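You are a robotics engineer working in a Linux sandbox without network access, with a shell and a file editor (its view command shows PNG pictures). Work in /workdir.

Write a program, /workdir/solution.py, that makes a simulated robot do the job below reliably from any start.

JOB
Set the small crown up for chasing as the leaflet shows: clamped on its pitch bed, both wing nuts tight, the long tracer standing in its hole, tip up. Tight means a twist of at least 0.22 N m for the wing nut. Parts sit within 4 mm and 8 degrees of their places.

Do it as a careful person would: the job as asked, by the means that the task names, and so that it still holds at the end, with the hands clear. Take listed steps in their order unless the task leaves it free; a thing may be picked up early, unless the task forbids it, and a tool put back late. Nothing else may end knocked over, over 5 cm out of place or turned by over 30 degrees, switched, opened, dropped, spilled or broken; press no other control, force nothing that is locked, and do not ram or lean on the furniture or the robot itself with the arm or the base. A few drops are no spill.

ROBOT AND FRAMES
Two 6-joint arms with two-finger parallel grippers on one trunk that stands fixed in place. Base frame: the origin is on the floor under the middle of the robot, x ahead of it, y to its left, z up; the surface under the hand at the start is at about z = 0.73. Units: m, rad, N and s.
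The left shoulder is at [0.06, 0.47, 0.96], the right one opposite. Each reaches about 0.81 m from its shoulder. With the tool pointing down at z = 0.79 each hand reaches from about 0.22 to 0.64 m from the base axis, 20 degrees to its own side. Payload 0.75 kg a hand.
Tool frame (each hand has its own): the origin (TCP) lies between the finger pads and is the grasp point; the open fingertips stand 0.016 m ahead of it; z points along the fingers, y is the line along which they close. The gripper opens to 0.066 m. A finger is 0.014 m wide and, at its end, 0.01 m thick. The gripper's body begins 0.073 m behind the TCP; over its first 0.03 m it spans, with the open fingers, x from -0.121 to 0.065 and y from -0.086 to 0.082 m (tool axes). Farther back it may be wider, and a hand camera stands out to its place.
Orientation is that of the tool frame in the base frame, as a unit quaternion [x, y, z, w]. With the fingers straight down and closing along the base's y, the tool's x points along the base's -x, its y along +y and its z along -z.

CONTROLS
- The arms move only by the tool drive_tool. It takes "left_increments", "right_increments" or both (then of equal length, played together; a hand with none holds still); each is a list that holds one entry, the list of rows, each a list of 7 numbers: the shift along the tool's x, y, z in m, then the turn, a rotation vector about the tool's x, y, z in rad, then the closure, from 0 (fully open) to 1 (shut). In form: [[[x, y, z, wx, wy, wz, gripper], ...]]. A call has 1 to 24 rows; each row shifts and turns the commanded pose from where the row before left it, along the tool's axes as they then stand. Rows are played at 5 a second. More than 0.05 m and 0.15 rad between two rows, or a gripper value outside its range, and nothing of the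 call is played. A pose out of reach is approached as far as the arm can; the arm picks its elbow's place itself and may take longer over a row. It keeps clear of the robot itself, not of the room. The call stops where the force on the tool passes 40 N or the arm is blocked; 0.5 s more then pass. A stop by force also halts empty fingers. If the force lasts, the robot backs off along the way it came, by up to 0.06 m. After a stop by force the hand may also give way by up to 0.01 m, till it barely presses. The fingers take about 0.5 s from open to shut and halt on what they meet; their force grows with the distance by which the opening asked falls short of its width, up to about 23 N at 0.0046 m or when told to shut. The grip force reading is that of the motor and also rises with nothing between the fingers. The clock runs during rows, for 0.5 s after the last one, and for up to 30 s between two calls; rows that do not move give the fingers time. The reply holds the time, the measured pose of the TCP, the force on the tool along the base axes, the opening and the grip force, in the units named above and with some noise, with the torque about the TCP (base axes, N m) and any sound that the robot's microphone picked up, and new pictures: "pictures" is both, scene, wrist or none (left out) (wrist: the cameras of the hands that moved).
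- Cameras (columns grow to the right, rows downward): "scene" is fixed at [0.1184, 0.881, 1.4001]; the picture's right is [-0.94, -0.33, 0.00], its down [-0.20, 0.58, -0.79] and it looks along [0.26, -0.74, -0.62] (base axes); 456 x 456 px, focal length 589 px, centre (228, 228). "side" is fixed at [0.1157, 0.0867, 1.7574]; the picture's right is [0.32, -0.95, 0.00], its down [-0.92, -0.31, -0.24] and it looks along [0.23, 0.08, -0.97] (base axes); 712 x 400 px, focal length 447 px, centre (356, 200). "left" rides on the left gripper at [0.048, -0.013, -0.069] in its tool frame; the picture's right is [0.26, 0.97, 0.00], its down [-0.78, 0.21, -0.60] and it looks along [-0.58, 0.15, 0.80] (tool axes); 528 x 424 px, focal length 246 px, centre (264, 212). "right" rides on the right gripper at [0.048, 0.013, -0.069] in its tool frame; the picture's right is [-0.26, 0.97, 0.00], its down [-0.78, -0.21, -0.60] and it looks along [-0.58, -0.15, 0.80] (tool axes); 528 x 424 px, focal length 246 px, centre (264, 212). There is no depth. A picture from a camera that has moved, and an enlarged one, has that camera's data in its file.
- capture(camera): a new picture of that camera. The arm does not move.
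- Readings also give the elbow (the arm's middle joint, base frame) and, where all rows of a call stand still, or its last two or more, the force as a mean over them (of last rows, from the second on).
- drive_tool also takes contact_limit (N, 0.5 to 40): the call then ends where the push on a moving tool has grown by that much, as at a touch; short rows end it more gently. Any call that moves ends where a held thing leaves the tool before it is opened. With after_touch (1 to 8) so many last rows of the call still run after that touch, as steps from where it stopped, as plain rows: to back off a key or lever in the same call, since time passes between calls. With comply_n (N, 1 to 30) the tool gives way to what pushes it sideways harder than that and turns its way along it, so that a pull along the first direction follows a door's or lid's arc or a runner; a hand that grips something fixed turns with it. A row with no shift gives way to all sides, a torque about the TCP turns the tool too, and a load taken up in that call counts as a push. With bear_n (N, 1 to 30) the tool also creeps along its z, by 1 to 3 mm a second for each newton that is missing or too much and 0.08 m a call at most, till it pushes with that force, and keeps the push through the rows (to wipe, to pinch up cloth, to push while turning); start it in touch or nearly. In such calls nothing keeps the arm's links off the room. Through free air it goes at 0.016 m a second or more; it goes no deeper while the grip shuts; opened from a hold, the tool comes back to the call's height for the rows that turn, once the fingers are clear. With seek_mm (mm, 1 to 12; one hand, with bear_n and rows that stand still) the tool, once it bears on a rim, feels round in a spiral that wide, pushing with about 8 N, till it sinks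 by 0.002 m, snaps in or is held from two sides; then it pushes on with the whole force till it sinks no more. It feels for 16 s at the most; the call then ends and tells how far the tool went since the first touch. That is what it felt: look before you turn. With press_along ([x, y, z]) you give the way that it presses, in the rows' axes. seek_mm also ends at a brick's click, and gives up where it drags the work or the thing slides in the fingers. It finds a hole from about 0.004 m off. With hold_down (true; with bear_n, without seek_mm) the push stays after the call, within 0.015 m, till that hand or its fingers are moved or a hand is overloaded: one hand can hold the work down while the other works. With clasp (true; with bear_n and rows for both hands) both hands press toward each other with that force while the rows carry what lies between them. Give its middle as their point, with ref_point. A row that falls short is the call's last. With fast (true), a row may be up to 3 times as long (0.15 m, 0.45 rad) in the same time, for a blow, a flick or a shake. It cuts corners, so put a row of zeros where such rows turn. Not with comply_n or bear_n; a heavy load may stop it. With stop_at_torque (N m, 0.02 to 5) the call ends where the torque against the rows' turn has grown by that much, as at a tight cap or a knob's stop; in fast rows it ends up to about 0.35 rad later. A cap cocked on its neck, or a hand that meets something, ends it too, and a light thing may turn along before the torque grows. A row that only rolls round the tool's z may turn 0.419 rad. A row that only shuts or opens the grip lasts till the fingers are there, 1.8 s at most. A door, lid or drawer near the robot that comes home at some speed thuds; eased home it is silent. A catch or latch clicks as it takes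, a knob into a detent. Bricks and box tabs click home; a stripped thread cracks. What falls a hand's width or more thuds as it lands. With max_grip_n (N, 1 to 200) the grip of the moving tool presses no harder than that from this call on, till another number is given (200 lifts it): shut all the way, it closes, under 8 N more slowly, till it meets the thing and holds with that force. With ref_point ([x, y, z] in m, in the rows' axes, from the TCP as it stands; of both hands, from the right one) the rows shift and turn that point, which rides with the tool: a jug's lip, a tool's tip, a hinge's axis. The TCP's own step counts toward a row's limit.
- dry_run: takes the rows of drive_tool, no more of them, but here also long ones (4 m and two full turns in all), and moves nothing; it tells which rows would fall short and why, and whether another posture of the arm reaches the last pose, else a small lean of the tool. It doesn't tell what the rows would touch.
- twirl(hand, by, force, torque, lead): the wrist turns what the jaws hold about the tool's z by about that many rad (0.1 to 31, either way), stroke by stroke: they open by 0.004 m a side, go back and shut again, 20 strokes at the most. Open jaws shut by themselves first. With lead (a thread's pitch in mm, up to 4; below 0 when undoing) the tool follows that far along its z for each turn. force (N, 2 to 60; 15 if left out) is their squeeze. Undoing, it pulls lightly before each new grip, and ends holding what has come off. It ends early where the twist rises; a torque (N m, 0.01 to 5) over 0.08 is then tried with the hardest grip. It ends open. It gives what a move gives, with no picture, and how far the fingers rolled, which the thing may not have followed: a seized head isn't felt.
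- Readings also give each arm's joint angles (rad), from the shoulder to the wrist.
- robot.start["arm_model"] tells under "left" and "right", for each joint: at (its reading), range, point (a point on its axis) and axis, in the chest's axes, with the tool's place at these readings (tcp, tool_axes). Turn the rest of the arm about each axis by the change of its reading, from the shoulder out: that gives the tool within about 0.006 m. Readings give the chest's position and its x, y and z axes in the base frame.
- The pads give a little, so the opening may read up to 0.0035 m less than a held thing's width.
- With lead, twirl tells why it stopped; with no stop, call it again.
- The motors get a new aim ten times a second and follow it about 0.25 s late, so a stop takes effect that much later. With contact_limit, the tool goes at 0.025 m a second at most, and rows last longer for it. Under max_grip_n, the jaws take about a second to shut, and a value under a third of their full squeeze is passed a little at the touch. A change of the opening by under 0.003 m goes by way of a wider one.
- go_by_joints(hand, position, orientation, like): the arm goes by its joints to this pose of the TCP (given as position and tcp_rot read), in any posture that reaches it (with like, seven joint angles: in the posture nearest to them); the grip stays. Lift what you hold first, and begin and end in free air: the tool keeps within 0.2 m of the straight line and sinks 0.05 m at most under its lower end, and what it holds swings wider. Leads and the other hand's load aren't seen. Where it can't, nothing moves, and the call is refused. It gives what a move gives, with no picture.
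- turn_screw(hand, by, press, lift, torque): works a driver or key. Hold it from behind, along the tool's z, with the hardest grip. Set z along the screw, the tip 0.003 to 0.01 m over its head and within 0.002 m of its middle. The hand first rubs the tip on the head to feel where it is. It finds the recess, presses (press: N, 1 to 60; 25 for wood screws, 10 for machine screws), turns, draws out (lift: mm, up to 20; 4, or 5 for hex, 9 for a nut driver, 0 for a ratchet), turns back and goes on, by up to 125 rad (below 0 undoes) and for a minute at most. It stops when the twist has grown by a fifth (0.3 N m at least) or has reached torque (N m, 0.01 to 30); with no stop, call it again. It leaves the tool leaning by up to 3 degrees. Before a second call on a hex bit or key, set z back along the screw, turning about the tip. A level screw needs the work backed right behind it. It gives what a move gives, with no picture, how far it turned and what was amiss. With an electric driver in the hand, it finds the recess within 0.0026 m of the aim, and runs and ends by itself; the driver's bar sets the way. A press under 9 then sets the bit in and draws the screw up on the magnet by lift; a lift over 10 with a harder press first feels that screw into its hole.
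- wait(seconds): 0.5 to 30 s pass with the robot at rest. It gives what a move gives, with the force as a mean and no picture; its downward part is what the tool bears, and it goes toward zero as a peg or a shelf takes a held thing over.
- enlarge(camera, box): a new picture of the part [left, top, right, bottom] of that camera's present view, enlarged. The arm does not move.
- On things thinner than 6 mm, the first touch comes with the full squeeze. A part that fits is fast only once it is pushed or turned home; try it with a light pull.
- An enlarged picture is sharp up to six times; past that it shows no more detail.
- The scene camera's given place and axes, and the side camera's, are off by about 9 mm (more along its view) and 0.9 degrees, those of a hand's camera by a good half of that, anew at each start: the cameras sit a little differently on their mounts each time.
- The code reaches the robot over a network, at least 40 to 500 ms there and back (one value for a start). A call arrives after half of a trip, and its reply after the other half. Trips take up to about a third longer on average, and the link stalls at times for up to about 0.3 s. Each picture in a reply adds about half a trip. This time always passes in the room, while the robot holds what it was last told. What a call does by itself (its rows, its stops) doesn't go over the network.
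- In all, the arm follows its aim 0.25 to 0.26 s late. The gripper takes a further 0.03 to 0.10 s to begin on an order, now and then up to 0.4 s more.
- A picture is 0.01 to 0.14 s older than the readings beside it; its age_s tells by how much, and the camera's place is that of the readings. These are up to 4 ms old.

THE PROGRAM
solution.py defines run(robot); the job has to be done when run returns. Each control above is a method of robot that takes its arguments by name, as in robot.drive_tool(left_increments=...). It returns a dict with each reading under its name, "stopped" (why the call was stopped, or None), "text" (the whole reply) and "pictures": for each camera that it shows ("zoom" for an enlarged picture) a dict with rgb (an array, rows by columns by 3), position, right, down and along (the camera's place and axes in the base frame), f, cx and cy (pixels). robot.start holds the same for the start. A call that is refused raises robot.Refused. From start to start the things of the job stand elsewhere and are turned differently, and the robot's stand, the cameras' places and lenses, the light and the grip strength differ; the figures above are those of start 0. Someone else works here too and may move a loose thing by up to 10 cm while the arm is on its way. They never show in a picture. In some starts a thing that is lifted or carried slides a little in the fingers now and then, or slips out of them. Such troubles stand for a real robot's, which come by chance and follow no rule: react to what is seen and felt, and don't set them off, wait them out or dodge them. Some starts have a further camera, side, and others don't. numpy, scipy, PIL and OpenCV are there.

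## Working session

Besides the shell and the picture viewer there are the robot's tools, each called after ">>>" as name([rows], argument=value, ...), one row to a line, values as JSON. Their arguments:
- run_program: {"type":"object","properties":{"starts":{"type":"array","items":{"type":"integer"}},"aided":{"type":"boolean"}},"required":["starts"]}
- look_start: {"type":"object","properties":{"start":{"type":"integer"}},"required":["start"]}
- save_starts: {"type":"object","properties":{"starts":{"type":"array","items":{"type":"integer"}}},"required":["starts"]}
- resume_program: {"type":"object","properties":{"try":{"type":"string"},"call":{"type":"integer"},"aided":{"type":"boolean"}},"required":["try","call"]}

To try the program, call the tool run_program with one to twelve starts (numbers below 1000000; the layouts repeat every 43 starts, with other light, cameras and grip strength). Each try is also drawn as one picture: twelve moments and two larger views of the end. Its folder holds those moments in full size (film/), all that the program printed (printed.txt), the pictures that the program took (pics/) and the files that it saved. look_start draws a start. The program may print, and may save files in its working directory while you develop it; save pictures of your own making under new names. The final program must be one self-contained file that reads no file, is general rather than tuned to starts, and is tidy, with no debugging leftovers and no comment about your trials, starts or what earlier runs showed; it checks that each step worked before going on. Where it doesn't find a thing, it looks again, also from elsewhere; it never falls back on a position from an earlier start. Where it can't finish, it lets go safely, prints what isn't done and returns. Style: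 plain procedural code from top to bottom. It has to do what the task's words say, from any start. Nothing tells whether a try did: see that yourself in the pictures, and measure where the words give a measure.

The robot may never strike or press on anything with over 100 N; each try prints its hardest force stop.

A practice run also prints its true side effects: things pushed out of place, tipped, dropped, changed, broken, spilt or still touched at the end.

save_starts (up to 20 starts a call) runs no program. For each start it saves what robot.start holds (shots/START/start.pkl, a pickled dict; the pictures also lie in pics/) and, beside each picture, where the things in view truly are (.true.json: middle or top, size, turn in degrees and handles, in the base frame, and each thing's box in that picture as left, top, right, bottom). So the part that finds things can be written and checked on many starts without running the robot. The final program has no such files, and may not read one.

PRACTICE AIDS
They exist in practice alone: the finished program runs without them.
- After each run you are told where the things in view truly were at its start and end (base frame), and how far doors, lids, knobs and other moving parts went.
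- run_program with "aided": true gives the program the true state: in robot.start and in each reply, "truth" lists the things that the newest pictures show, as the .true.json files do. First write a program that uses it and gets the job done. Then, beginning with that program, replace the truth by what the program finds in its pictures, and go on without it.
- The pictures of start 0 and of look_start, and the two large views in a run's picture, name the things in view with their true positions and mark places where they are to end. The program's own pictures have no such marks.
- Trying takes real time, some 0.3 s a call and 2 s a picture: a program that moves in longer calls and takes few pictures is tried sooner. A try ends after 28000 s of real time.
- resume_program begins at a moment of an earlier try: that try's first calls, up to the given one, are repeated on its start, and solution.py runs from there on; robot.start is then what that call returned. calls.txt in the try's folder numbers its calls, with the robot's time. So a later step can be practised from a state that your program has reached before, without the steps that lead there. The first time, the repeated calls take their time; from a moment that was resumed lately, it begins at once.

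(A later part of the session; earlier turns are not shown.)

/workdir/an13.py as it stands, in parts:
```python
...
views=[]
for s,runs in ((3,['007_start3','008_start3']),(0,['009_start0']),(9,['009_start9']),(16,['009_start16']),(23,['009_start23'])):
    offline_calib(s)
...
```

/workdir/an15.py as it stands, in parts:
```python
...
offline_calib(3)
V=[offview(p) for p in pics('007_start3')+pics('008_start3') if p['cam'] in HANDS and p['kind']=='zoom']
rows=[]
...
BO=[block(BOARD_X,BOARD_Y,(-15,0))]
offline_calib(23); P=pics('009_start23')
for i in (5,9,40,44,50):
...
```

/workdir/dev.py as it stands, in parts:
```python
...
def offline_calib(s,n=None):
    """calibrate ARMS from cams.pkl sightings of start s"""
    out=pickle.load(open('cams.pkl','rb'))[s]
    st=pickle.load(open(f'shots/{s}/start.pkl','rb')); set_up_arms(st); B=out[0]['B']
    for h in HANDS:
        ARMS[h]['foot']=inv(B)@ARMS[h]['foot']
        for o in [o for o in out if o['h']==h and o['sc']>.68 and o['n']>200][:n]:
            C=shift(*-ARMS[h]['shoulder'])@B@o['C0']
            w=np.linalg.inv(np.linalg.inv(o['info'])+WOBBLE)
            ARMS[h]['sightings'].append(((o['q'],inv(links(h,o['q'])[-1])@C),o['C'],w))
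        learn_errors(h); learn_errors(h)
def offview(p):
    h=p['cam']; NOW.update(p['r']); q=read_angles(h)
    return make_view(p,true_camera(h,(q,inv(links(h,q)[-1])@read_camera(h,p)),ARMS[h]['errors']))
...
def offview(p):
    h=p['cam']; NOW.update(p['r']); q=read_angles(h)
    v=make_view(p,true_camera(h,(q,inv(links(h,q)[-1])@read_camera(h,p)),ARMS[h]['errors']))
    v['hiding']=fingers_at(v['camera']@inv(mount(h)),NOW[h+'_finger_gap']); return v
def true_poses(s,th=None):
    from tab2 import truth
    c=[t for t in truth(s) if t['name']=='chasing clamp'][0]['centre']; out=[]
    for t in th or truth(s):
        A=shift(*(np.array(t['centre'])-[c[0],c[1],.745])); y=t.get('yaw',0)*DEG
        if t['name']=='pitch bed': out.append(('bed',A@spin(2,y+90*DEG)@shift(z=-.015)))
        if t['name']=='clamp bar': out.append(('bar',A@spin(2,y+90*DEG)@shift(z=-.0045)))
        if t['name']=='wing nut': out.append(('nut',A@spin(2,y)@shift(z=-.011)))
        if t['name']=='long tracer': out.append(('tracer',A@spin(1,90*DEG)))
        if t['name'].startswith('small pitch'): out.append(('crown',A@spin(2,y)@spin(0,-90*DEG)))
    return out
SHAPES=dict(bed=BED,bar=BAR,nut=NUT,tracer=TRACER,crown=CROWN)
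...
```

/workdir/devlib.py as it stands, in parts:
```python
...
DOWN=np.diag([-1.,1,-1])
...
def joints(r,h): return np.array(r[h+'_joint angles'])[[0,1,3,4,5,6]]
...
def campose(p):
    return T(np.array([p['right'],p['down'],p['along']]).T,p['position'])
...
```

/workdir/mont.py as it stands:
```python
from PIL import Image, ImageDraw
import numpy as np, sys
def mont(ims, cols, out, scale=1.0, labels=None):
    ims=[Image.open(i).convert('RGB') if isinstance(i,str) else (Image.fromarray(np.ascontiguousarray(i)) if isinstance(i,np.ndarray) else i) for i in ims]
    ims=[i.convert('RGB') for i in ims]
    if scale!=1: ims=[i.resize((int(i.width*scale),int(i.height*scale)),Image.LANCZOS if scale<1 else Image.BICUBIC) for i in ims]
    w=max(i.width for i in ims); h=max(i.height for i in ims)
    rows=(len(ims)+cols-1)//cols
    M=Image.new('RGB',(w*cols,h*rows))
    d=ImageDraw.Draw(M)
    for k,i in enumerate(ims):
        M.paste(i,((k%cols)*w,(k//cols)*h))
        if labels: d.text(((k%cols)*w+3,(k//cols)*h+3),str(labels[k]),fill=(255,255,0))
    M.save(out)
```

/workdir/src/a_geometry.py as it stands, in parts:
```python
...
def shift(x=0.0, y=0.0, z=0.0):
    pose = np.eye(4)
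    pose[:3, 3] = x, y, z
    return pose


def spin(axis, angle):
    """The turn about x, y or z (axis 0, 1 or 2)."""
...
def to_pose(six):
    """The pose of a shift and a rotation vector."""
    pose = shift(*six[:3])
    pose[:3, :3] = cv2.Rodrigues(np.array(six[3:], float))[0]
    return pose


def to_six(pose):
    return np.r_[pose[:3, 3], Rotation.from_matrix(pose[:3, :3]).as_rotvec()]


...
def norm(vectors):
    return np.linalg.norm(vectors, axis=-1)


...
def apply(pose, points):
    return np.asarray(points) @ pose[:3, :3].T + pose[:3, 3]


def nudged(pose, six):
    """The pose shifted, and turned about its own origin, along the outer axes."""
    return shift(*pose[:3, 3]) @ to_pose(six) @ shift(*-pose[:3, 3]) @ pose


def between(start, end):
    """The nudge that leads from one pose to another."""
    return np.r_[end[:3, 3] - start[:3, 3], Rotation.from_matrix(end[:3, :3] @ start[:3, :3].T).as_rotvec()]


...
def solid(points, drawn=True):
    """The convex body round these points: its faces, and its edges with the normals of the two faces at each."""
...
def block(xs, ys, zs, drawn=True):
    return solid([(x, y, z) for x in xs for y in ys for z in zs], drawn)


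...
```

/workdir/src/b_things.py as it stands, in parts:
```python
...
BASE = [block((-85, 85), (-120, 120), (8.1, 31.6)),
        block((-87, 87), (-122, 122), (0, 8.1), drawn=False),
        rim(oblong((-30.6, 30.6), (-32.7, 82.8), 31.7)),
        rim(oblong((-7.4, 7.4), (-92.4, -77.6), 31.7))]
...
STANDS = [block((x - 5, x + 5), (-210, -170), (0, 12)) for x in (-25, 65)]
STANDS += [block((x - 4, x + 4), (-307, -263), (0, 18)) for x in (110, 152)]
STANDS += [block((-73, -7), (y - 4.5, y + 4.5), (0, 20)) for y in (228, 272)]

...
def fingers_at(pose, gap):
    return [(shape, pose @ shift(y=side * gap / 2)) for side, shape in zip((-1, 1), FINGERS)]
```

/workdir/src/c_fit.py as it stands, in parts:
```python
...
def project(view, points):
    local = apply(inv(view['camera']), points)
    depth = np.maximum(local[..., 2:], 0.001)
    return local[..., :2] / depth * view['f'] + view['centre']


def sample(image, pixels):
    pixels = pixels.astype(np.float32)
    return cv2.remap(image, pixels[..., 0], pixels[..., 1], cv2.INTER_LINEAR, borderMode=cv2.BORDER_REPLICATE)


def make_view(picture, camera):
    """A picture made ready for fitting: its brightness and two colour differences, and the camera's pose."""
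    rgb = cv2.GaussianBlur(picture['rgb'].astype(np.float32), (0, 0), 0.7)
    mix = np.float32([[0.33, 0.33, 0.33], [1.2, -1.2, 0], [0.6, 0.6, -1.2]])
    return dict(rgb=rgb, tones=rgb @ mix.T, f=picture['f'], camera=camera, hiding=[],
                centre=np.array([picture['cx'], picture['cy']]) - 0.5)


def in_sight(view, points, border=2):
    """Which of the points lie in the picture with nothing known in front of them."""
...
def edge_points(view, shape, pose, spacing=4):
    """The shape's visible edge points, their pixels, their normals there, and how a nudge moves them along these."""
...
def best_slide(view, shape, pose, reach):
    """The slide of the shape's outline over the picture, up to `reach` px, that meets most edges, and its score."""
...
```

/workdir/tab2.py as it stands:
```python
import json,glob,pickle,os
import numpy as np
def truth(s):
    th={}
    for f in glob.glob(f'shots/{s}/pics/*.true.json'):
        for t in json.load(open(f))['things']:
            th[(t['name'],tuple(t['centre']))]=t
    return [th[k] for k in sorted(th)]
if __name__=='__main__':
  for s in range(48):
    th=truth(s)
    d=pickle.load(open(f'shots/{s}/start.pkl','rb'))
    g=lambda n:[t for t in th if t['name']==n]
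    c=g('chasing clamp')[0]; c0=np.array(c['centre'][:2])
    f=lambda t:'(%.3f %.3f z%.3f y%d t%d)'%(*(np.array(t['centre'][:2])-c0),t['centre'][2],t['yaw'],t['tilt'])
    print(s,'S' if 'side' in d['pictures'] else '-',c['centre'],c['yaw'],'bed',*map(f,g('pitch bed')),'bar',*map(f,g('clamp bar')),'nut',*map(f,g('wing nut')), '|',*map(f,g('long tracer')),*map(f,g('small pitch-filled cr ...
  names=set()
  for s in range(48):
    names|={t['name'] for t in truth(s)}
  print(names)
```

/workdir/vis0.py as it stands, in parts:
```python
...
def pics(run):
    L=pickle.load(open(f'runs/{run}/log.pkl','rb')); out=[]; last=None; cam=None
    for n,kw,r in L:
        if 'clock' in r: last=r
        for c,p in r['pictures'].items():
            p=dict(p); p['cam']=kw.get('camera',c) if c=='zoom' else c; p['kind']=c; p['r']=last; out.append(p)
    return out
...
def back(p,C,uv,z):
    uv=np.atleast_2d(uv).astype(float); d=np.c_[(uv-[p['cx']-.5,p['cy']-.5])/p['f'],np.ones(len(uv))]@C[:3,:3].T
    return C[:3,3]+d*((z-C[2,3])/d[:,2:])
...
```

View /workdir/pics/a.png

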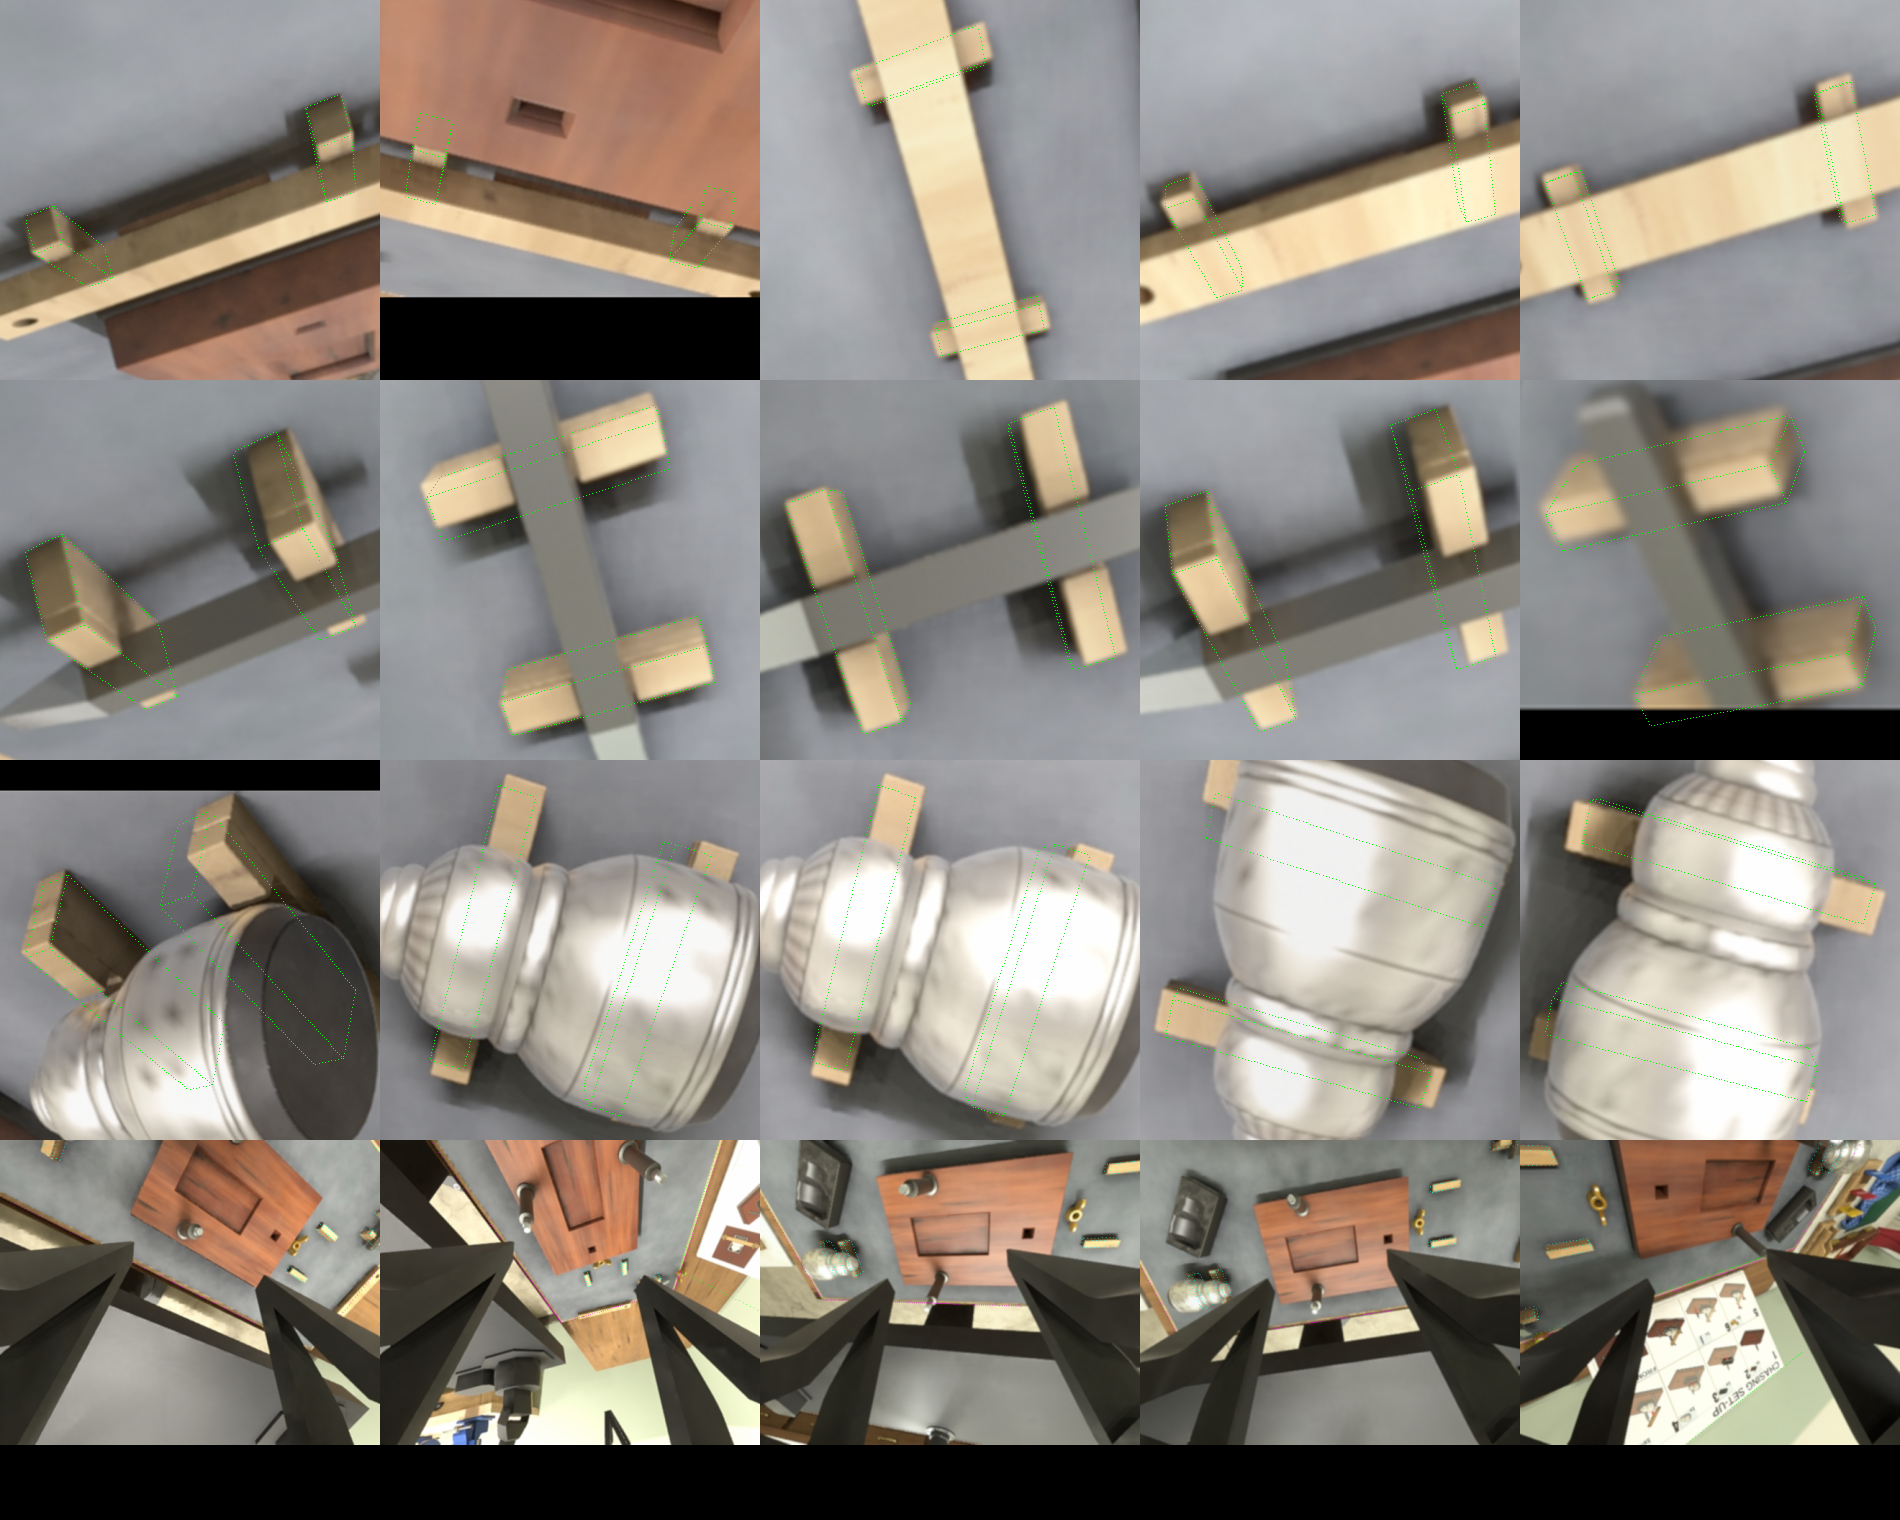

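```bash
cd /workdir; sed -i 's/for x in (110, 152)/for x in (107, 152)/; s/block((-73, -7), (y - 4.5, y + 4.5), (0, 20)) for y in (228, 272)/block((-75, -5), (y - 5, y + 5), (0, 20)) for y in (228.5, 279)/' src/b_things.py
cat > an16.py <<'E'
from dev import *
from tab2 import truth
def fill(v,shape,pose):
    m=np.zeros(v['rgb'].shape[:2],np.uint8)
    for part in shape:
        if part['faces'] is None: continue
        X=apply(pose,part['corners']); L=apply(inv(v['camera']),X)
        if L[:,2].min()<.003: continue
        cv2.fillConvexPoly(m,cv2.convexHull(np.clip(project(v,X),-3000,3000).round().astype(np.int32)),1)
    return m
def samples(v,s):
    K=np.ones((3,3),np.uint8); big=np.ones((7,7),np.uint8)
    F=np.zeros(v['rgb'].shape[:2],np.uint8)
    for sh,P in v['hiding']: F|=fill(v,sh,P)
    F[300:]=1
    TP=true_poses(s); tr={t['name']:t for t in truth(s)}
    M=[(n,fill(v,SHAPES[n],P)) for n,P in TP]+[('base',fill(v,BASE[:1],np.eye(4))),('stud',fill(v,BASE[4:],np.eye(4))),('stand',fill(v,STANDS,np.eye(4)))]
    out={}
    for i,(n,m) in enumerate(M):
        o=F.copy()
        for j,(n2,m2) in enumerate(M):
            if j!=i and not (n in('crown','tracer','bar') and n2=='stand') and not(n=='stud' and n2=='base'): o|=m2
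        k=(cv2.erode(m,K)>0)&(cv2.dilate(o,big)==0); out.setdefault(n,[]).append(v['rgb'][k])
    allm=cv2.dilate(np.bitwise_or.reduce([m for _,m in M])|F,big)==0
    def plane(xs,ys,z):
        X=np.array([(x,y,z) for x in np.arange(*xs,.004) for y in np.arange(*ys,.004)]); X=X[in_sight(v,X)]
        px=project(v,X).round().astype(int); px=px[allm[px[:,1],px[:,0]]]; return v['rgb'][px[:,1],px[:,0]]
    out['board']=[plane((-.135,.205),(-.355,.355),0)]; out['table']=[plane((-.05,.22),(-.47,-.39),-.015)]
    return {k:np.vstack(x) for k,x in out.items()}
if __name__=='__main__':
    S=[]
    for s in range(48):
        st=pickle.load(open(f'shots/{s}/start.pkl','rb')); set_up_arms(st)
        c=[t for t in truth(s) if t['name']=='chasing clamp'][0]['centre']; B=shift(c[0],c[1],.745)
        for h in HANDS:
            p=st['pictures'][h]; C=inv(B)@dl.campose(p); v=make_view(p,C); best=[]
            def setcam(C): v['camera']=C; v['hiding']=fingers_at(C@inv(mount(h)),.066)
            setcam(C); C0=C
            for a in (-3,0,3):
                C=C0@spin(2,a*DEG); setcam(C); d,sc=best_slide(v,BASE,np.eye(4),40)
                C=C@to_pose([0,0,0,d[1]/v['f']*.85,-d[0]/v['f']*.85,0]); setcam(C)
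                P,sc2,info=fit([v],BASE,np.eye(4),np.diag([.02]*3+[.06]*3)**2,(12,6,4,3)); best.append((sc2,inv(P)@C))
            sc,C=max(best,key=lambda b:b[0]); setcam(C); n=len(edge_points(v,BASE,np.eye(4))[0])
            if sc>.65 and n>120: S.append((s,h,samples(v,s),C,{k:w for k,w in v.items() if k!='edges'} if 0 else None))
            print(s,h,'%.2f'%sc,n,end='; ')
    for s,run in ((0,'009_start0'),(9,'009_start9'),(16,'009_start16'),(23,'009_start23'),(3,'007_start3')):
        offline_calib(s)
        for p in [p for p in pics(run) if p['kind'] in HANDS][2::3]:
            v=offview(p); S.append((s,p['cam'],samples(v,s),v['camera'],None))
    pickle.dump(S,open('col.pkl','wb'))
E
time python3 an16.py
python3 - <<'E'
from dev import *
S=pickle.load(open('col.pkl','rb'))
names=['board','base','table','bar','stand','nut','crown','bed','tracer','stud']
def feat(x):
    l=np.log(x+8); return np.c_[l[:,0]-l[:,1],l[:,1]-l[:,2],l.mean(1)]
for rel in (0,1):
  print('relative to board' if rel else 'absolute')
  for n in names:
    med=[];allp=[]
    for s,h,d,_,_ in S:
        if len(d['board'])>200 and n in d and len(d[n])>15:
            f=feat(d[n])-(np.median(feat(d['board']),0) if rel else 0); med.append(np.median(f,0)); allp.append(f[np.random.randint(len(f),size=100)])
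    med=np.array(med); allp=np.vstack(allp)
    print('%7s %3d'%(n,len(med)),' | '.join('%s %s'%(np.percentile(med[:,k],[2,50,98]).round(2),np.percentile(allp[:,k],[10,90]).round(2)) for k in range(3)))
E
```

```text
0 left 0.81 280; 0 right 0.76 80; 1 left 0.78 277; 1 right 0.74 111; 2 left 0.80 151; 2 right 0.80 240; 3 left 0.77 262; 3 right 0.62 163; 4 left 0.75 289; 4 right 0.68 173; 5 left 0.81 269; 5 right 0.75 238; 6 left 0.76 306; 6 right 0.65 181; 7 left 0.81 232; 7 right 0.80 156; 8 left 0.78 291; 8 right 0.77 68; 9 left 0.77 236; 9 right 0.75 232; 10 left 0.82 323; 10 right 0.77 141; 11 left 0.79 246; 11 right 0.67 217; 12 left 0.80 259; 12 right 0.79 134; 13 left 0.81 221; 13 right 0.00 0; 14 left 0.81 216; 14 right 0.64 141; 15 left 0.77 255; 15 right 0.79 118; 16 left 0.79 241; 16 right 0.63 184; 17 left 0.76 295; 17 right 0.61 35; 18 left 0.68 380; 18 right 0.70 245; 19 left 0.81 234; 19 right 0.73 261; 20 left 0.79 276; 20 right 0.00 0; 21 left 0.80 220; 21 right 0.76 256; 22 left 0.78 306; 22 right 0.65 124; 23 left 0.81 245; 23 right 0.67 149; 24 left 0.80 284; 24 right 0.70 84; 25 left 0.79 354; 25 right 0.80 53; 26 left 0.78 257; 26 right 0.73 222; 27 left 0.81 259; 27 right 0.74 128; 28 left 0.73 271; 28 right 0.75 95; 29 left 0.78 281; 29 right 0.75 269; 30 left 0.81 225; 30 right 0.72 157; 31 left 0.80 300; 31 right 0.73 204; 32 left 0.71 330; 32 right 0.71 96; 33 left 0.78 307; 33 right 0.78 111; 34 left 0.83 177; 34 right 0.80 99; 35 left 0.77 320; 35 right 0.80 77; 36 left 0.78 164; 36 right 0.75 57; 37 left 0.76 231; 37 right 0.71 79; 38 left 0.75 261; 38 right 0.78 264; 39 left 0.77 197; 39 right 0.68 263; 40 left 0.79 289; 40 right 0.71 258; 41 left 0.77 295; 41 right 0.71 248; 42 left 0.73 247; 42 right 0.71 122; 43 left 0.81 194; 43 right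 0.60 158; 44 left 0.78 197; 44 right 0.76 52; 45 left 0.80 248; 45 right 0.79 227; 46 left 0.77 314; 46 right 0.58 160; 47 left 0.80 314; 47 right 0.77 146; absolute
  board 171 [-0.08 -0.03  0.04] [-0.07  0.01] | [-0.07 -0.02  0.05] [-0.05  0.04] | [4.54 4.83 5.14] [4.52 5.07]
   base 169 [0.28 0.41 0.49] [0.32 0.48] | [0.13 0.25 0.33] [0.16 0.34] | [4.33 4.65 5.05] [4.3  4.94]
  table  61 [0.17 0.26 0.33] [0.21 0.3 ] | [0.27 0.37 0.44] [0.31 0.44] | [4.29 4.74 5.05] [4.51 4.99]
    bar 114 [0.05 0.17 0.25] [0.09 0.23] | [0.23 0.34 0.41] [0.26 0.42] | [4.05 5.06 5.41] [4.23 5.33]
  stand 170 [0.08 0.18 0.25] [0.1  0.23] | [0.26 0.33 0.42] [0.22 0.41] | [4.02 4.73 5.35] [4.01 5.25]
    nut  90 [0.06 0.21 0.28] [0.1  0.29] | [0.23 0.66 0.83] [0.3  0.93] | [4.02 4.49 4.94] [4.04 4.99]
  crown  98 [-0.02  0.03  0.09] [-0.02  0.07] | [0.04 0.08 0.15] [0.02 0.15] | [4.55 5.03 5.34] [4.61 5.45]
    bed 128 [-0.03  0.02  0.1 ] [-0.02  0.07] | [0.01 0.07 0.16] [0.01 0.14] | [3.58 4.06 4.46] [3.56 4.46]
 tracer  74 [-0.04  0.03  0.1 ] [-0.03  0.13] | [0.05 0.14 0.23] [0.06 0.28] | [3.97 4.37 4.73] [3.98 4.79]
   stud 168 [0.02 0.1  0.2 ] [-0.    0.25] | [0.06 0.11 0.2 ] [0.05 0.22] | [3.92 4.25 4.63] [3.89 4.95]
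relative to board
  board 171 [0. 0. 0.] [-0.01  0.01] | [0. 0. 0.] [-0.01  0.02] | [-0.  0.  0.] [-0.23  0.11]
   base 169 [0.33 0.45 0.47] [0.36 0.5 ] | [0.17 0.27 0.31] [0.19 0.34] | [-0.45 -0.15 -0.02] [-0.51 -0.02]
  table  61 [0.23 0.29 0.31] [0.26 0.31] | [0.32 0.39 0.41] [0.34 0.42] | [-0.52 -0.1   0.05] [-0.3   0.01]
    bar 114 [0.07 0.21 0.23] [0.13 0.24] | [0.21 0.36 0.41] [0.28 0.42] | [-0.69  0.24  0.46] [-0.63  0.45]
  stand 170 [0.09 0.21 0.24] [0.14 0.24] | [0.29 0.35 0.39] [0.24 0.41] | [-0.84 -0.08  0.35] [-0.86  0.36]
    nut  90 [0.13 0.23 0.31] [0.14 0.31] | [0.27 0.67 0.84] [0.32 0.94] | [-0.64 -0.38 -0.03] [-0.73  0.1 ]
  crown  98 [0.04 0.05 0.08] [0.03 0.07] | [0.08 0.1  0.15] [0.05 0.16] | [-0.3   0.26  0.35] [-0.16  0.61]
    bed 128 [0.02 0.05 0.06] [0.03 0.07] | [0.04 0.1  0.13] [0.04 0.13] | [-1.18 -0.76 -0.55] [-1.2  -0.44]
 tracer  74 [0.01 0.05 0.11] [0.   0.15] | [0.08 0.16 0.2 ] [0.08 0.28] | [-0.82 -0.43 -0.21] [-0.86 -0.11]
   stud 168 [0.07 0.12 0.2 ] [0.03 0.27] | [0.1  0.13 0.18] [0.08 0.23] | [-0.88 -0.57 -0.31] [-0.95  0.11]
real	0m50.994s
user	0m46.525s
sys	0m4.263s
```

```bash
cd /workdir
python3 - <<'E'
from dev import *
import an10
rows=[]
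for s in (0,9,16,23):
    D=pickle.load(open(f'runs/009_start{s}/D.pkl','rb')); L=pickle.load(open(f'runs/009_start{s}/log.pkl','rb'))
    W=[i for i,l in enumerate(L) if l[0]=='wait']
    for k,i in enumerate(range(0,len(D),3)):
        h,_,qc,q=D[i]; w=W[k]; a,c=[dl.joints(L[j][2],h) for j in (w-1,w+1)]
        F=links(h,a); r=np.hypot(*(F[5]@shift(z=.06))[:2,3]); re=r-np.hypot(*F[2][:2,3])*np.sign(a[1]+.197)
        rows.append(np.r_[r,re,a[2],(qc-a)*1e3,(D[i+2][2]-c)*1e3])
R=np.array(rows); R=R[R[:,2]>.8]
for j in range(6):
    x=R[:,0]; A=np.c_[np.ones(len(R)),x]
    for nm,y in (('mid',(R[:,3+j]+R[:,9+j])/2),('half',(R[:,3+j]-R[:,9+j])/2)):
        c=np.linalg.lstsq(A,y,rcond=None)[0]; print(j,nm,'mean %.1f sd %.1f'%(y.mean(),y.std()),'fit',c.round(1),'res %.1f'%(y-A@c).std())
print(R[:,0].min(),R[:,0].max())
E
```

```text
0 mid mean -0.6 sd 1.8 fit [-2.1  3.2] res 1.8
0 half mean 3.9 sd 1.7 fit [ 6.6 -5.6] res 1.7
1 mid mean -8.4 sd 5.3 fit [  9.3 -37.7] res 4.4
1 half mean 12.2 sd 3.2 fit [-2.1 30.4] res 2.0
2 mid mean 2.6 sd 6.5 fit [-7.4 21.1] res 6.2
2 half mean 6.9 sd 3.7 fit [ 12.8 -12.6] res 3.5
3 mid mean 1.6 sd 5.5 fit [  9.  -15.9] res 5.3
3 half mean 2.6 sd 2.1 fit [ 3.2 -1.4] res 2.1
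4 mid mean -3.9 sd 4.2 fit [  3.6 -16. ] res 4.0
4 half mean 2.4 sd 2.1 fit [ 2.9 -1. ] res 2.1
5 mid mean 0.0 sd 3.9 fit [-8.5 18. ] res 3.6
5 half mean 3.9 sd 2.8 fit [0.8 6.7] res 2.7
0.2629100126999047 0.5878894854998084
```

```bash
cd /workdir; python3 - <<'E'
s=open('src/d_arm.py').read()
a=s.index('def solve_angles'); b=s.index('def read_angles')
s=s[:a]+'''def solve_angles(hand, poses):
    """The joint angles that bring the tool to poses given from the shoulder; the arm is straight where too far."""
    wrist = poses[..., :3, 3] - WRIST * poses[..., :3, 2]
    upper, crank = np.hypot(UPPER, CRANK), np.arctan2(CRANK, UPPER)
    bend = np.arccos(np.clip((norm(wrist) ** 2 - upper ** 2 - FOREARM ** 2) / (2 * upper * FOREARM), -1, 1))
    heading = np.arctan2(wrist[..., 1], wrist[..., 0])
    lean = (np.arctan2(norm(wrist[..., :2]), wrist[..., 2])
            - np.arctan2(FOREARM * np.sin(bend), upper + FOREARM * np.cos(bend)))
    forearm = Rotation.from_euler('ZY', np.stack([heading, lean + bend], -1).reshape(-1, 2)).as_matrix()
    rest = forearm.reshape(poses[..., :3, :3].shape).swapaxes(-1, -2) @ poses[..., :3, :3]
    side = SIDE[hand]
    return np.stack([side * heading, lean - crank, bend + crank, side * np.arctan2(rest[..., 1, 2], rest[..., 0, 2]),
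                     np.arccos(np.clip(rest[..., 2, 2], -1, 1)), side * np.arctan2(rest[..., 2, 1], -rest[..., 2, 0])],
                    -1)


'''+s[b:]
s=s.replace('''def angles_for(hand, pose):
    """The joint readings at which the tool truly has this pose in the work frame."""
    errors = ARMS[hand]['errors']
    return solve_angles(hand, inv(foot(hand, errors)) @ pose) - errors[:6]


def in_range(angles):
    return bool(((angles > LOWEST) & (angles < HIGHEST)).all())
''','''def angles_for(hand, poses):
    """The joint readings at which the tool truly has these poses in the work frame."""
    errors = ARMS[hand]['errors']
    return solve_angles(hand, inv(foot(hand, errors)) @ poses) - errors[:6]


def in_range(angles):
    return ((angles > LOWEST) & (angles < HIGHEST)).all(-1)
''')
s=s.replace("LOWEST = np.array([-2.9, -1.7, 0.36, -2.85, 0.2, -2.92])","LOWEST = np.array([-2.9, -1.7, 0.45, -2.85, 0.25, -2.92])")
s=s.replace("sightings=[], grip=0.0)","sightings=[],\n                                grip=0.0, held=None, trim=np.zeros(6))")
open('src/d_arm.py','w').write(s)
E
cat > src/e_room.py <<'E'


# ---------------------------------------------------------------- keeping clear

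ROOM = [block(BOARD_X, BOARD_Y, (-60, 0)), block((-150, 700), (-900, 900), (-90, TABLE_Z)),
        block((-150, 700), (440, 900), (-90, 130)),
        solid([(x, y, z) for x, z in ((228, TABLE_Z), (360, 250), (450, TABLE_Z)) for y in (-300, 300)])]
THINGS = {}


def skin(corners, spacing):
    """Points all over the six-sided body with these eight corners (mm)."""
    corners = np.array(corners, float).reshape(2, 2, 2, 3)
    counts = [int(norm(np.diff(corners, axis=axis)).max() / spacing) + 2 for axis in range(3)]
    shares = [np.linspace((1, 0), (0, 1), count) for count in counts]
    points = np.einsum('ai,bj,ck,ijkd->abcd', *shares, corners)
    outer = np.ones(counts, bool)
    outer[1:-1, 1:-1, 1:-1] = False
    return points[outer] * MM


def box_skin(xs, ys, zs, spacing=14):
    return skin([(x, y, z) for x in xs for y in ys for z in zs], spacing)


FINGER_SKIN = np.vstack([skin(piece, 8) for piece in FINGER])
BODY_SKIN = np.vstack([box_skin((-25, 25), (-86, 86), (-105, -72), 11), box_skin((-35, 35), (-35, 35), (-235, -105), 24),
                       box_skin((25, 65), (-26, 26), (-92, -66), 11), box_skin((-121, -35), (-32, 32), (-150, -88))])


def hand_skin(gap):
    return np.vstack([BODY_SKIN, FINGER_SKIN + (0, gap / 2, 0), FINGER_SKIN * (1, -1, 1) - (0, gap / 2, 0)])


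def shape_skin(shape):
    """Points on a thing's outside: its corners, and more along its long edges."""
    points = [part['corners'][::1 + len(part['corners']) // 40] for part in shape if part['faces'] is not None]
    for edge in np.concatenate([part['edges'] for part in shape]):
        if norm(edge[1] - edge[0]) > 0.02:
            points.append(np.linspace(edge[0], edge[1], int(norm(edge[1] - edge[0]) / 0.008)))
    return np.vstack(points)


def obstacles(but=None):
    """The convex parts of all that stands about, each with its box in the work frame."""
    bodies = [(ROOM + BASE + STANDS, np.eye(4))]
    bodies += [(thing['shape'], thing['pose']) for thing in THINGS.values()
               if thing is not but and thing['pose'] is not None]
    return [part for shape, pose in bodies for part in placed_parts(shape, pose)]


def placed_parts(shape, pose):
    corners = [(part['faces'], apply(pose, part['corners'])) for part in shape if part['faces'] is not None]
    return [(faces @ inv(pose), points.min(0), points.max(0)) for faces, points in corners]


def clearance(points, parts, enough=0.03):
    """How near the points come to the parts, up to `enough`."""
    low, high, nearest = points.min(0) - enough, points.max(0) + enough, enough
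    for faces, part_low, part_high in parts:
        if (part_low < high).all() and (part_high > low).all():
            near = points[((points > part_low - enough) & (points < part_high + enough)).all(1)]
            if len(near):
                nearest = min(nearest, (near @ faces[:, :3].T + faces[:, 3]).max(1).min())
    return nearest


def moving_skin(hand):
    """The hand as it is now, with what it holds."""
    held = ARMS[hand]['held']
    points = hand_skin(NOW[hand + '_finger_gap'])
    return points if held is None else np.vstack([points, apply(held['in_hand'], shape_skin(held['shape']))])
E
cat > src/f_move.py <<'E'


# ---------------------------------------------------------------- moving

ROBOT = {}


def call(control, **arguments):
    reply = getattr(ROBOT['robot'], control)(**arguments)
    NOW.update(reply)
    return reply


def grip_for(gap):
    return float(np.clip(1 - gap / 0.066, 0, 1))


def play(hand, aims, rest=0, **options):
    """Leads the commanded pose through the aims, a row each; tells whether the arm went all the way."""
    arm = ARMS[hand]
    aims = [arm['aim'], *aims]
    rows = [[*to_six(inv(start) @ end).tolist(), arm['grip']] for start, end in zip(aims, aims[1:])]
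    rows += [[0, 0, 0, 0, 0, 0, arm['grip']]] * rest
    for first in range(0, len(rows), 24):
        reply = call('drive_tool', **{hand + '_increments': [rows[first:first + 24]]}, **options)
        if reply['stopped'] or 'out of reach' in reply['text']:
            arm['aim'] = read_tool(hand)
            return False
    arm['aim'] = aims[-1]
    return True


def set_grip(hand, grip, **options):
    ARMS[hand]['grip'] = grip
    return play(hand, [], rest=1, **options)


def play_angles(hand, waypoints, stride=0.04, turn=0.14, **options):
    """Leads the commanded joint angles through the waypoints, in rows no longer than a stride and a turn."""
    aims, start = [], solve_angles(hand, ARMS[hand]['aim'])
    for end in waypoints:
        count = 1
        while True:
            poses = [links(hand, angles)[-1] for angles in np.linspace(start, end, count + 1)]
            steps = np.array([between(a, b) for a, b in zip(poses, poses[1:])])
            excess = max(norm(steps[:, :3]).max() / stride, norm(steps[:, 3:]).max() / turn,
                         np.abs(end - start).max() / count / 0.2)
            if excess <= 1:
                break
            count = max(count + 1, int(count * excess))
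        aims += poses[1:]
        start = end
    return play(hand, aims, **options)


def dead_band(hand, angles):
    """The middle and half width of the band by which each joint's command leads its reading, for sag and friction."""
    reach = norm((links(hand, angles)[5] @ shift(z=0.06))[:2, 3])
    middle = np.array([0, 9 - 38 * reach, 2, 0, -3.5, 0]) * MM + ARMS[hand]['trim']
    return middle, np.array([4, 30 * reach - 2, 7, 2.5, 2.5, 4]) * MM


def follow(hand, waypoints, learn=True, **options):
    """Takes the joints' readings through the waypoints, commanding as much beyond each as friction holds them back."""
    arm = ARMS[hand]
    start = at = solve_angles(hand, read_tool(hand))
    lead, commands = solve_angles(hand, arm['aim']) - at, []
    for angles in waypoints:
        middle, half = dead_band(hand, angles)
        change = angles - at
        way = np.sign(change) * (np.abs(change) > 0.0008)
        edge = middle + way * half * np.where(np.abs(change) > 0.02, 1, 0.75)
        short = ((edge - lead) * way > 0) | (np.abs(change) > 0.02)
        lead, at = np.where(short, edge, lead), angles
        commands.append(np.maximum(angles + lead, LOWEST - 0.1))
    went = play_angles(hand, commands, **options)
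    if went and learn:
        at = solve_angles(hand, read_tool(hand))
        moved = ((at - start) * way > 0.003) | (np.abs(change) > 0.02)
        arm['trim'] = np.clip(arm['trim'] + 0.4 * moved * (commands[-1] - at - middle - way * half), -0.05, 0.05)
    return went


def slide(hand, goal, stride=0.012, **options):
    """Moves the tool along a straight line."""
    start = tool(hand)
    way = between(start, goal)
    count = int(max(norm(way[:3]) / stride, norm(way[3:]) / 0.1)) + 1
    poses = np.array([nudged(start, way * share) for share in np.arange(1, count + 1) / count])
    return follow(hand, angles_for(hand, poses), **options)


def settle(hand, goal, within=0.001, tries=6, point=(0, 0, 0)):
    """Corrects the tool's pose till a point that rides with it is within so much of its place; returns the miss."""
    for attempt in range(tries + 1):
        miss = apply(goal, point) - apply(tool(hand), point)
        turned = norm(between(tool(hand), goal)[3:])
        if attempt == tries or (norm(miss * (1, 1, 0.6)) < within and turned < 12 * within):
            return miss
        slide(hand, goal, rest=1)


def route(hand, goal):
    """Joint waypoints to the goal angles that keep the hand and its load clear, rising no more than needed."""
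    start, points, parts = read_angles(hand), moving_skin(hand), obstacles()

    def room(angles):
        return clearance(apply(true_tool(hand, angles), points), parts)

    def free(begin, end, least):
        count = int(np.abs(end - begin) @ (0.6, 0.6, 0.5, 0.25, 0.25, 0.13) / 0.015) + 3
        return all(room(angles) > least for angles in np.linspace(begin, end, count)[1:-1])

    rise = np.array([0, -1, 0, 0, 0, 0])
    at_start, at_goal = min(room(start), 0.018) - 0.003, min(room(goal), 0.018) - 0.003
    if free(start, goal, min(at_start, at_goal, 0.015) if np.abs(goal - start).max() < 0.3 else 0.018):
        return [goal]
    for height in (0.05, 0.1, 0.16, 0.24, 0.33, 0.45, 0.6):
        for up, down in ((height, 0), (0, height), (height, height / 3), (height / 3, height), (height, height)):
            first, second = start + up * rise, goal + down * rise
            if free(first, second, 0.02) and free(start, first, at_start) and free(second, goal, at_goal):
                return [first] * (up > 0) + [second] * (down > 0) + [goal]
    return None


def travel(hand, goal, **options):
    """Takes the tool to a pose by a clear way; tells whether it got there."""
    angles = angles_for(hand, goal)
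    waypoints = route(hand, angles) if in_range(angles) else None
    if waypoints is None:
        return False
    stride = 0.04 if ARMS[hand]['held'] is None else 0.025
    return follow(hand, waypoints, stride=stride, rest=1, **options)


def park(hand):
    """Puts the arm up and out of the way, on its own side."""
    angles = np.array([0.15, -0.35, 1.95, 0, 1.45, 0.15])
    if np.abs(read_angles(hand) - angles)[:3].max() > 0.1:
        travel(hand, true_tool(hand, angles))
E
cat > src/g_look.py <<'E'


# ---------------------------------------------------------------- looking

# Colours against the board's, as the middle and half width of log(red/green), log(green/blue) and log brightness.
COLOURS = {'red': ((0.46, 0.26, -0.3), (0.14, 0.14, 1.2)), 'wood': ((0.19, 0.34, 0.0), (0.08, 0.12, 1.2)),
           'brass': ((0.22, 0.9, -0.3), (0.17, 0.42, 1.2)), 'silver': ((0.05, 0.13, 0.4), (0.07, 0.085, 0.8)),
           'pitch': ((0.045, 0.11, -1.1), (0.07, 0.08, 0.8)), 'steel': ((0.05, 0.15, -0.4), (0.08, 0.1, 0.8))}


def log_colour(rgb):
    logs = np.log(rgb + 8)
    return np.stack([logs[..., 0] - logs[..., 1], logs[..., 1] - logs[..., 2], logs.mean(-1)], -1)


def likeness(view, colour, pixels):
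    middle, width = COLOURS[colour]
    off = (log_colour(sample(view['rgb'], pixels)) - view['board'] - middle) / width
    return np.exp(-(off ** 4).sum(-1))


def grid(xs, ys, z, spacing):
    x, y = np.meshgrid(np.arange(*xs, spacing), np.arange(*ys, spacing), indexing='ij')
    return np.stack([x, y, np.full(x.shape, z)], -1)


def balance(hand, view):
    """Notes the board's colour in this view, or keeps the last one where little of the board is seen."""
    points = grid((-0.14, 0.21), (-0.36, 0.36), 0, 0.008).reshape(-1, 3)
    points = points[in_sight(view, points)]
    board = ARMS[hand].setdefault('board', np.array([-0.025, -0.01, 4.83]))
    if len(points) > 30:
        colours = log_colour(sample(view['rgb'], project(view, points)[None]))[0]
        for width in ((0.1, 0.1, 0.6), (0.03, 0.03, 0.5)):
            near = colours[(np.abs(colours - board) < width).all(1)]
            board = np.median(near, 0) if len(near) > 25 else board
    ARMS[hand]['board'] = view['board'] = board


def aim_view(hand, view):
    """Gives the view its camera's true pose, and the fingers that hide part of it."""
    view['camera'] = true_camera(hand, view['shot'], ARMS[hand]['errors'])
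    view['tool'] = view['camera'] @ inv(mount(hand))
    view['hiding'] = fingers_at(view['tool'], NOW[hand + '_finger_gap'])


def read_view(hand, picture):
    view, angles = make_view(picture, None), read_angles(hand)
    view['shot'] = angles, inv(links(hand, angles)[-1]) @ read_camera(hand, picture)
    aim_view(hand, view)
    balance(hand, view)
    return view


def past(view, but=None):
    """The view with the base and the known things added to what hides part of it."""
    bodies = [] if but is BASE else [(BASE, np.eye(4))]
    for thing in THINGS.values():
        if thing is not but and thing['pose'] is not None:
            bodies.append((thing['shape'], thing['pose']))
    for hand in HANDS:
        held = ARMS[hand]['held']
        if held is not None and held is not but:
            bodies.append((held['shape'], tool(hand) @ held['in_hand']))
    return dict(view, hiding=view['hiding'] + bodies)


def sight_base(hand, view):
    """Fits the base in the view and learns the arm's errors from it; tells whether the base was found."""
    camera, slopes = camera_slopes(hand, view['shot'])
    spread = slopes @ ARMS[hand]['spread'] @ slopes.T + 4 * WOBBLE
    seen = past(view, BASE)
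    pixels, _, moves = edge_points(seen, BASE, np.eye(4))
    if len(pixels) < 100:
        return False
    doubt = np.sqrt(((moves @ spread) * moves).sum(1).mean())
    fits = []
    for roll in ((-3, 0, 3) if doubt > 4 else (0,)):
        base = camera @ spin(2, roll * DEG) @ inv(camera)
        if doubt > 2:
            du, dv = best_slide(seen, BASE, base, int(min(4 * doubt, 60)))[0] * 0.85 / view['f']
            base = camera @ to_pose([0, 0, 0, -dv, du, 0]) @ inv(camera) @ base
        fits.append(fit([seen], BASE, base, spread, (12, 6, 4, 3) if doubt > 2 else (6, 3, 3)))
    base, score, information = max(fits, key=lambda found: found[1])
    if score < 0.62:
        return False
    note_sighting(hand, view['shot'], inv(base) @ camera, information)
    aim_view(hand, view)
    balance(hand, view)
    return True


def snap(hand):
    """A view from where the hand is."""
    return read_view(hand, call('capture', camera=hand)['pictures'][hand])


def close_up(hand, view, points, most=4):
    """An enlarged view of these points, if that is worth a picture."""
    size = np.array(view['rgb'].shape[1::-1])
    pixels = project(view, points)
    zoom = min(most, *(size / (np.ptp(pixels, axis=0) + 24)))
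    if zoom < 1.5:
        return view
    corner = np.clip((pixels.min(0) + pixels.max(0) - size / zoom) / 2, 0, size - size / zoom)
    box = [int(side) for side in (*corner, *(corner + size / zoom))]
    return read_view(hand, call('enlarge', camera=hand, box=box)['pictures']['zoom'])


def view_pose(hand, target, distance, roll=None, lean=0.0, swing=0.0, above=0.02):
    """The tool pose, of those that are reached and clear, that best sees the target from this far.

    Roll is the tool's heading in the work frame; lean and swing tip it away from the shoulder and across that way.
    """
    toward = target[:2] - foot(hand, ARMS[hand]['errors'])[:2, 3]
    heading = np.arctan2(toward[1], toward[0])
    rolls = heading + np.arange(-150, 151, 30) * DEG if roll is None else roll + np.array([0, -20, 20, -40, 40]) * DEG
    sight = apply(mount(hand), distance * np.array([0, -np.sin(21 * DEG), np.cos(21 * DEG)]))
    poses, costs = [], []
    for extra in np.arange(-10, 51, 6) * DEG:
        for turn in rolls:
            pose = spin(2, heading) @ spin(1, -lean - extra) @ spin(0, swing) @ spin(2, turn - heading) @ DOWN
            poses.append(shift(*target) @ pose @ shift(*-sight))
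            costs.append(2 * abs(extra) + (0 if roll is None else abs(turn - roll)))
    angles = angles_for(hand, np.array(poses))
    costs = costs + 0.1 * np.abs(angles - read_angles(hand)).max(1)
    points, parts = moving_skin(hand), obstacles()
    for k in np.argsort(costs):
        if in_range(angles[k]) and clearance(apply(poses[k], points), parts, 0.06) >= above:
            return poses[k]
    return None


def look(hand, target, distance, **options):
    """Goes to look at a point and returns the view, or None where the arm cannot."""
    pose = view_pose(hand, np.asarray(target, float), distance, **options)
    if pose is None or not travel(hand, pose):
        return None
    return snap(hand)


def spot_base(views):
    """The base's rough pose, from where the views show its red wood; None if they do not."""
    plane = grid((0.1, 0.8), (-0.6, 0.6), 0.776, 0.005)
    red = np.zeros(plane.shape[:2], np.float32)
    for view in views:
        seen = in_sight(view, plane.reshape(-1, 3)).reshape(red.shape)
        red += seen * (2 * likeness(view, 'red', project(view, plane)) - 1)
    around = grid((-0.17, 0.171), (-0.17, 0.171), 0, 0.005)
    best = (0.0, None)
    for yaw in np.arange(-90, 90, 3) * DEG:
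        outside = (np.abs(apply(spin(2, -yaw), around))[..., :2] - (0.085, 0.12)).max(-1)
        kernel = np.where(outside < 0, 1.0, np.where(outside < 0.025, -0.5, 0))
        votes = cv2.filter2D(red, -1, kernel / np.abs(kernel).sum(), borderType=cv2.BORDER_CONSTANT)
        if votes.max() > best[0]:
            x, y, _ = plane.reshape(-1, 3)[votes.argmax()]
            best = (votes.max(), shift(x, y, 0.7445) @ spin(2, yaw))
    return best[1] if best[0] > 0.5 else None
E
cat > an17.py <<'E'
from dev import *
from tab2 import truth
for s in range(48):
    st=pickle.load(open(f'shots/{s}/start.pkl','rb')); set_up_arms(st)
    c=[t for t in truth(s) if t['name']=='chasing clamp'][0]['centre']
    V=[read_view(h,st['pictures'][h]) for h in HANDS]
    B=spot_base(V)
    print(s,None if B is None else (np.round((B[:2,3]-c[:2])*1e3),round(to_six(B)[5]/DEG)),end='; ')
E
time python3 an17.py
```

```text
Traceback (most recent call last):
  File "/workdir/an17.py", line 1, in <module>
    from dev import *
  File "/workdir/dev.py", line 2, in <module>
    for f in sorted(glob.glob('/workdir/src/[a-y]_*.py')): exec(compile(open(f).read(),f,'exec'))
                                                           ~~~~^^^^^^^^^^^^^^^^^^^^^^^^^^^^^^^^^^
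  File "/workdir/src/e_room.py", line 26, in <module>
    FINGER_SKIN = np.vstack([skin(piece, 8) for piece in FINGER])
                             ~~~~^^^^^^^^^^
  File "/workdir/src/e_room.py", line 13, in skin
    corners = np.array(corners, float).reshape(2, 2, 2, 3)
ValueError: cannot reshape array of size 36 into shape (2,2,2,3)

real	0m0.859s
user	0m0.983s
sys	0m0.072s
```

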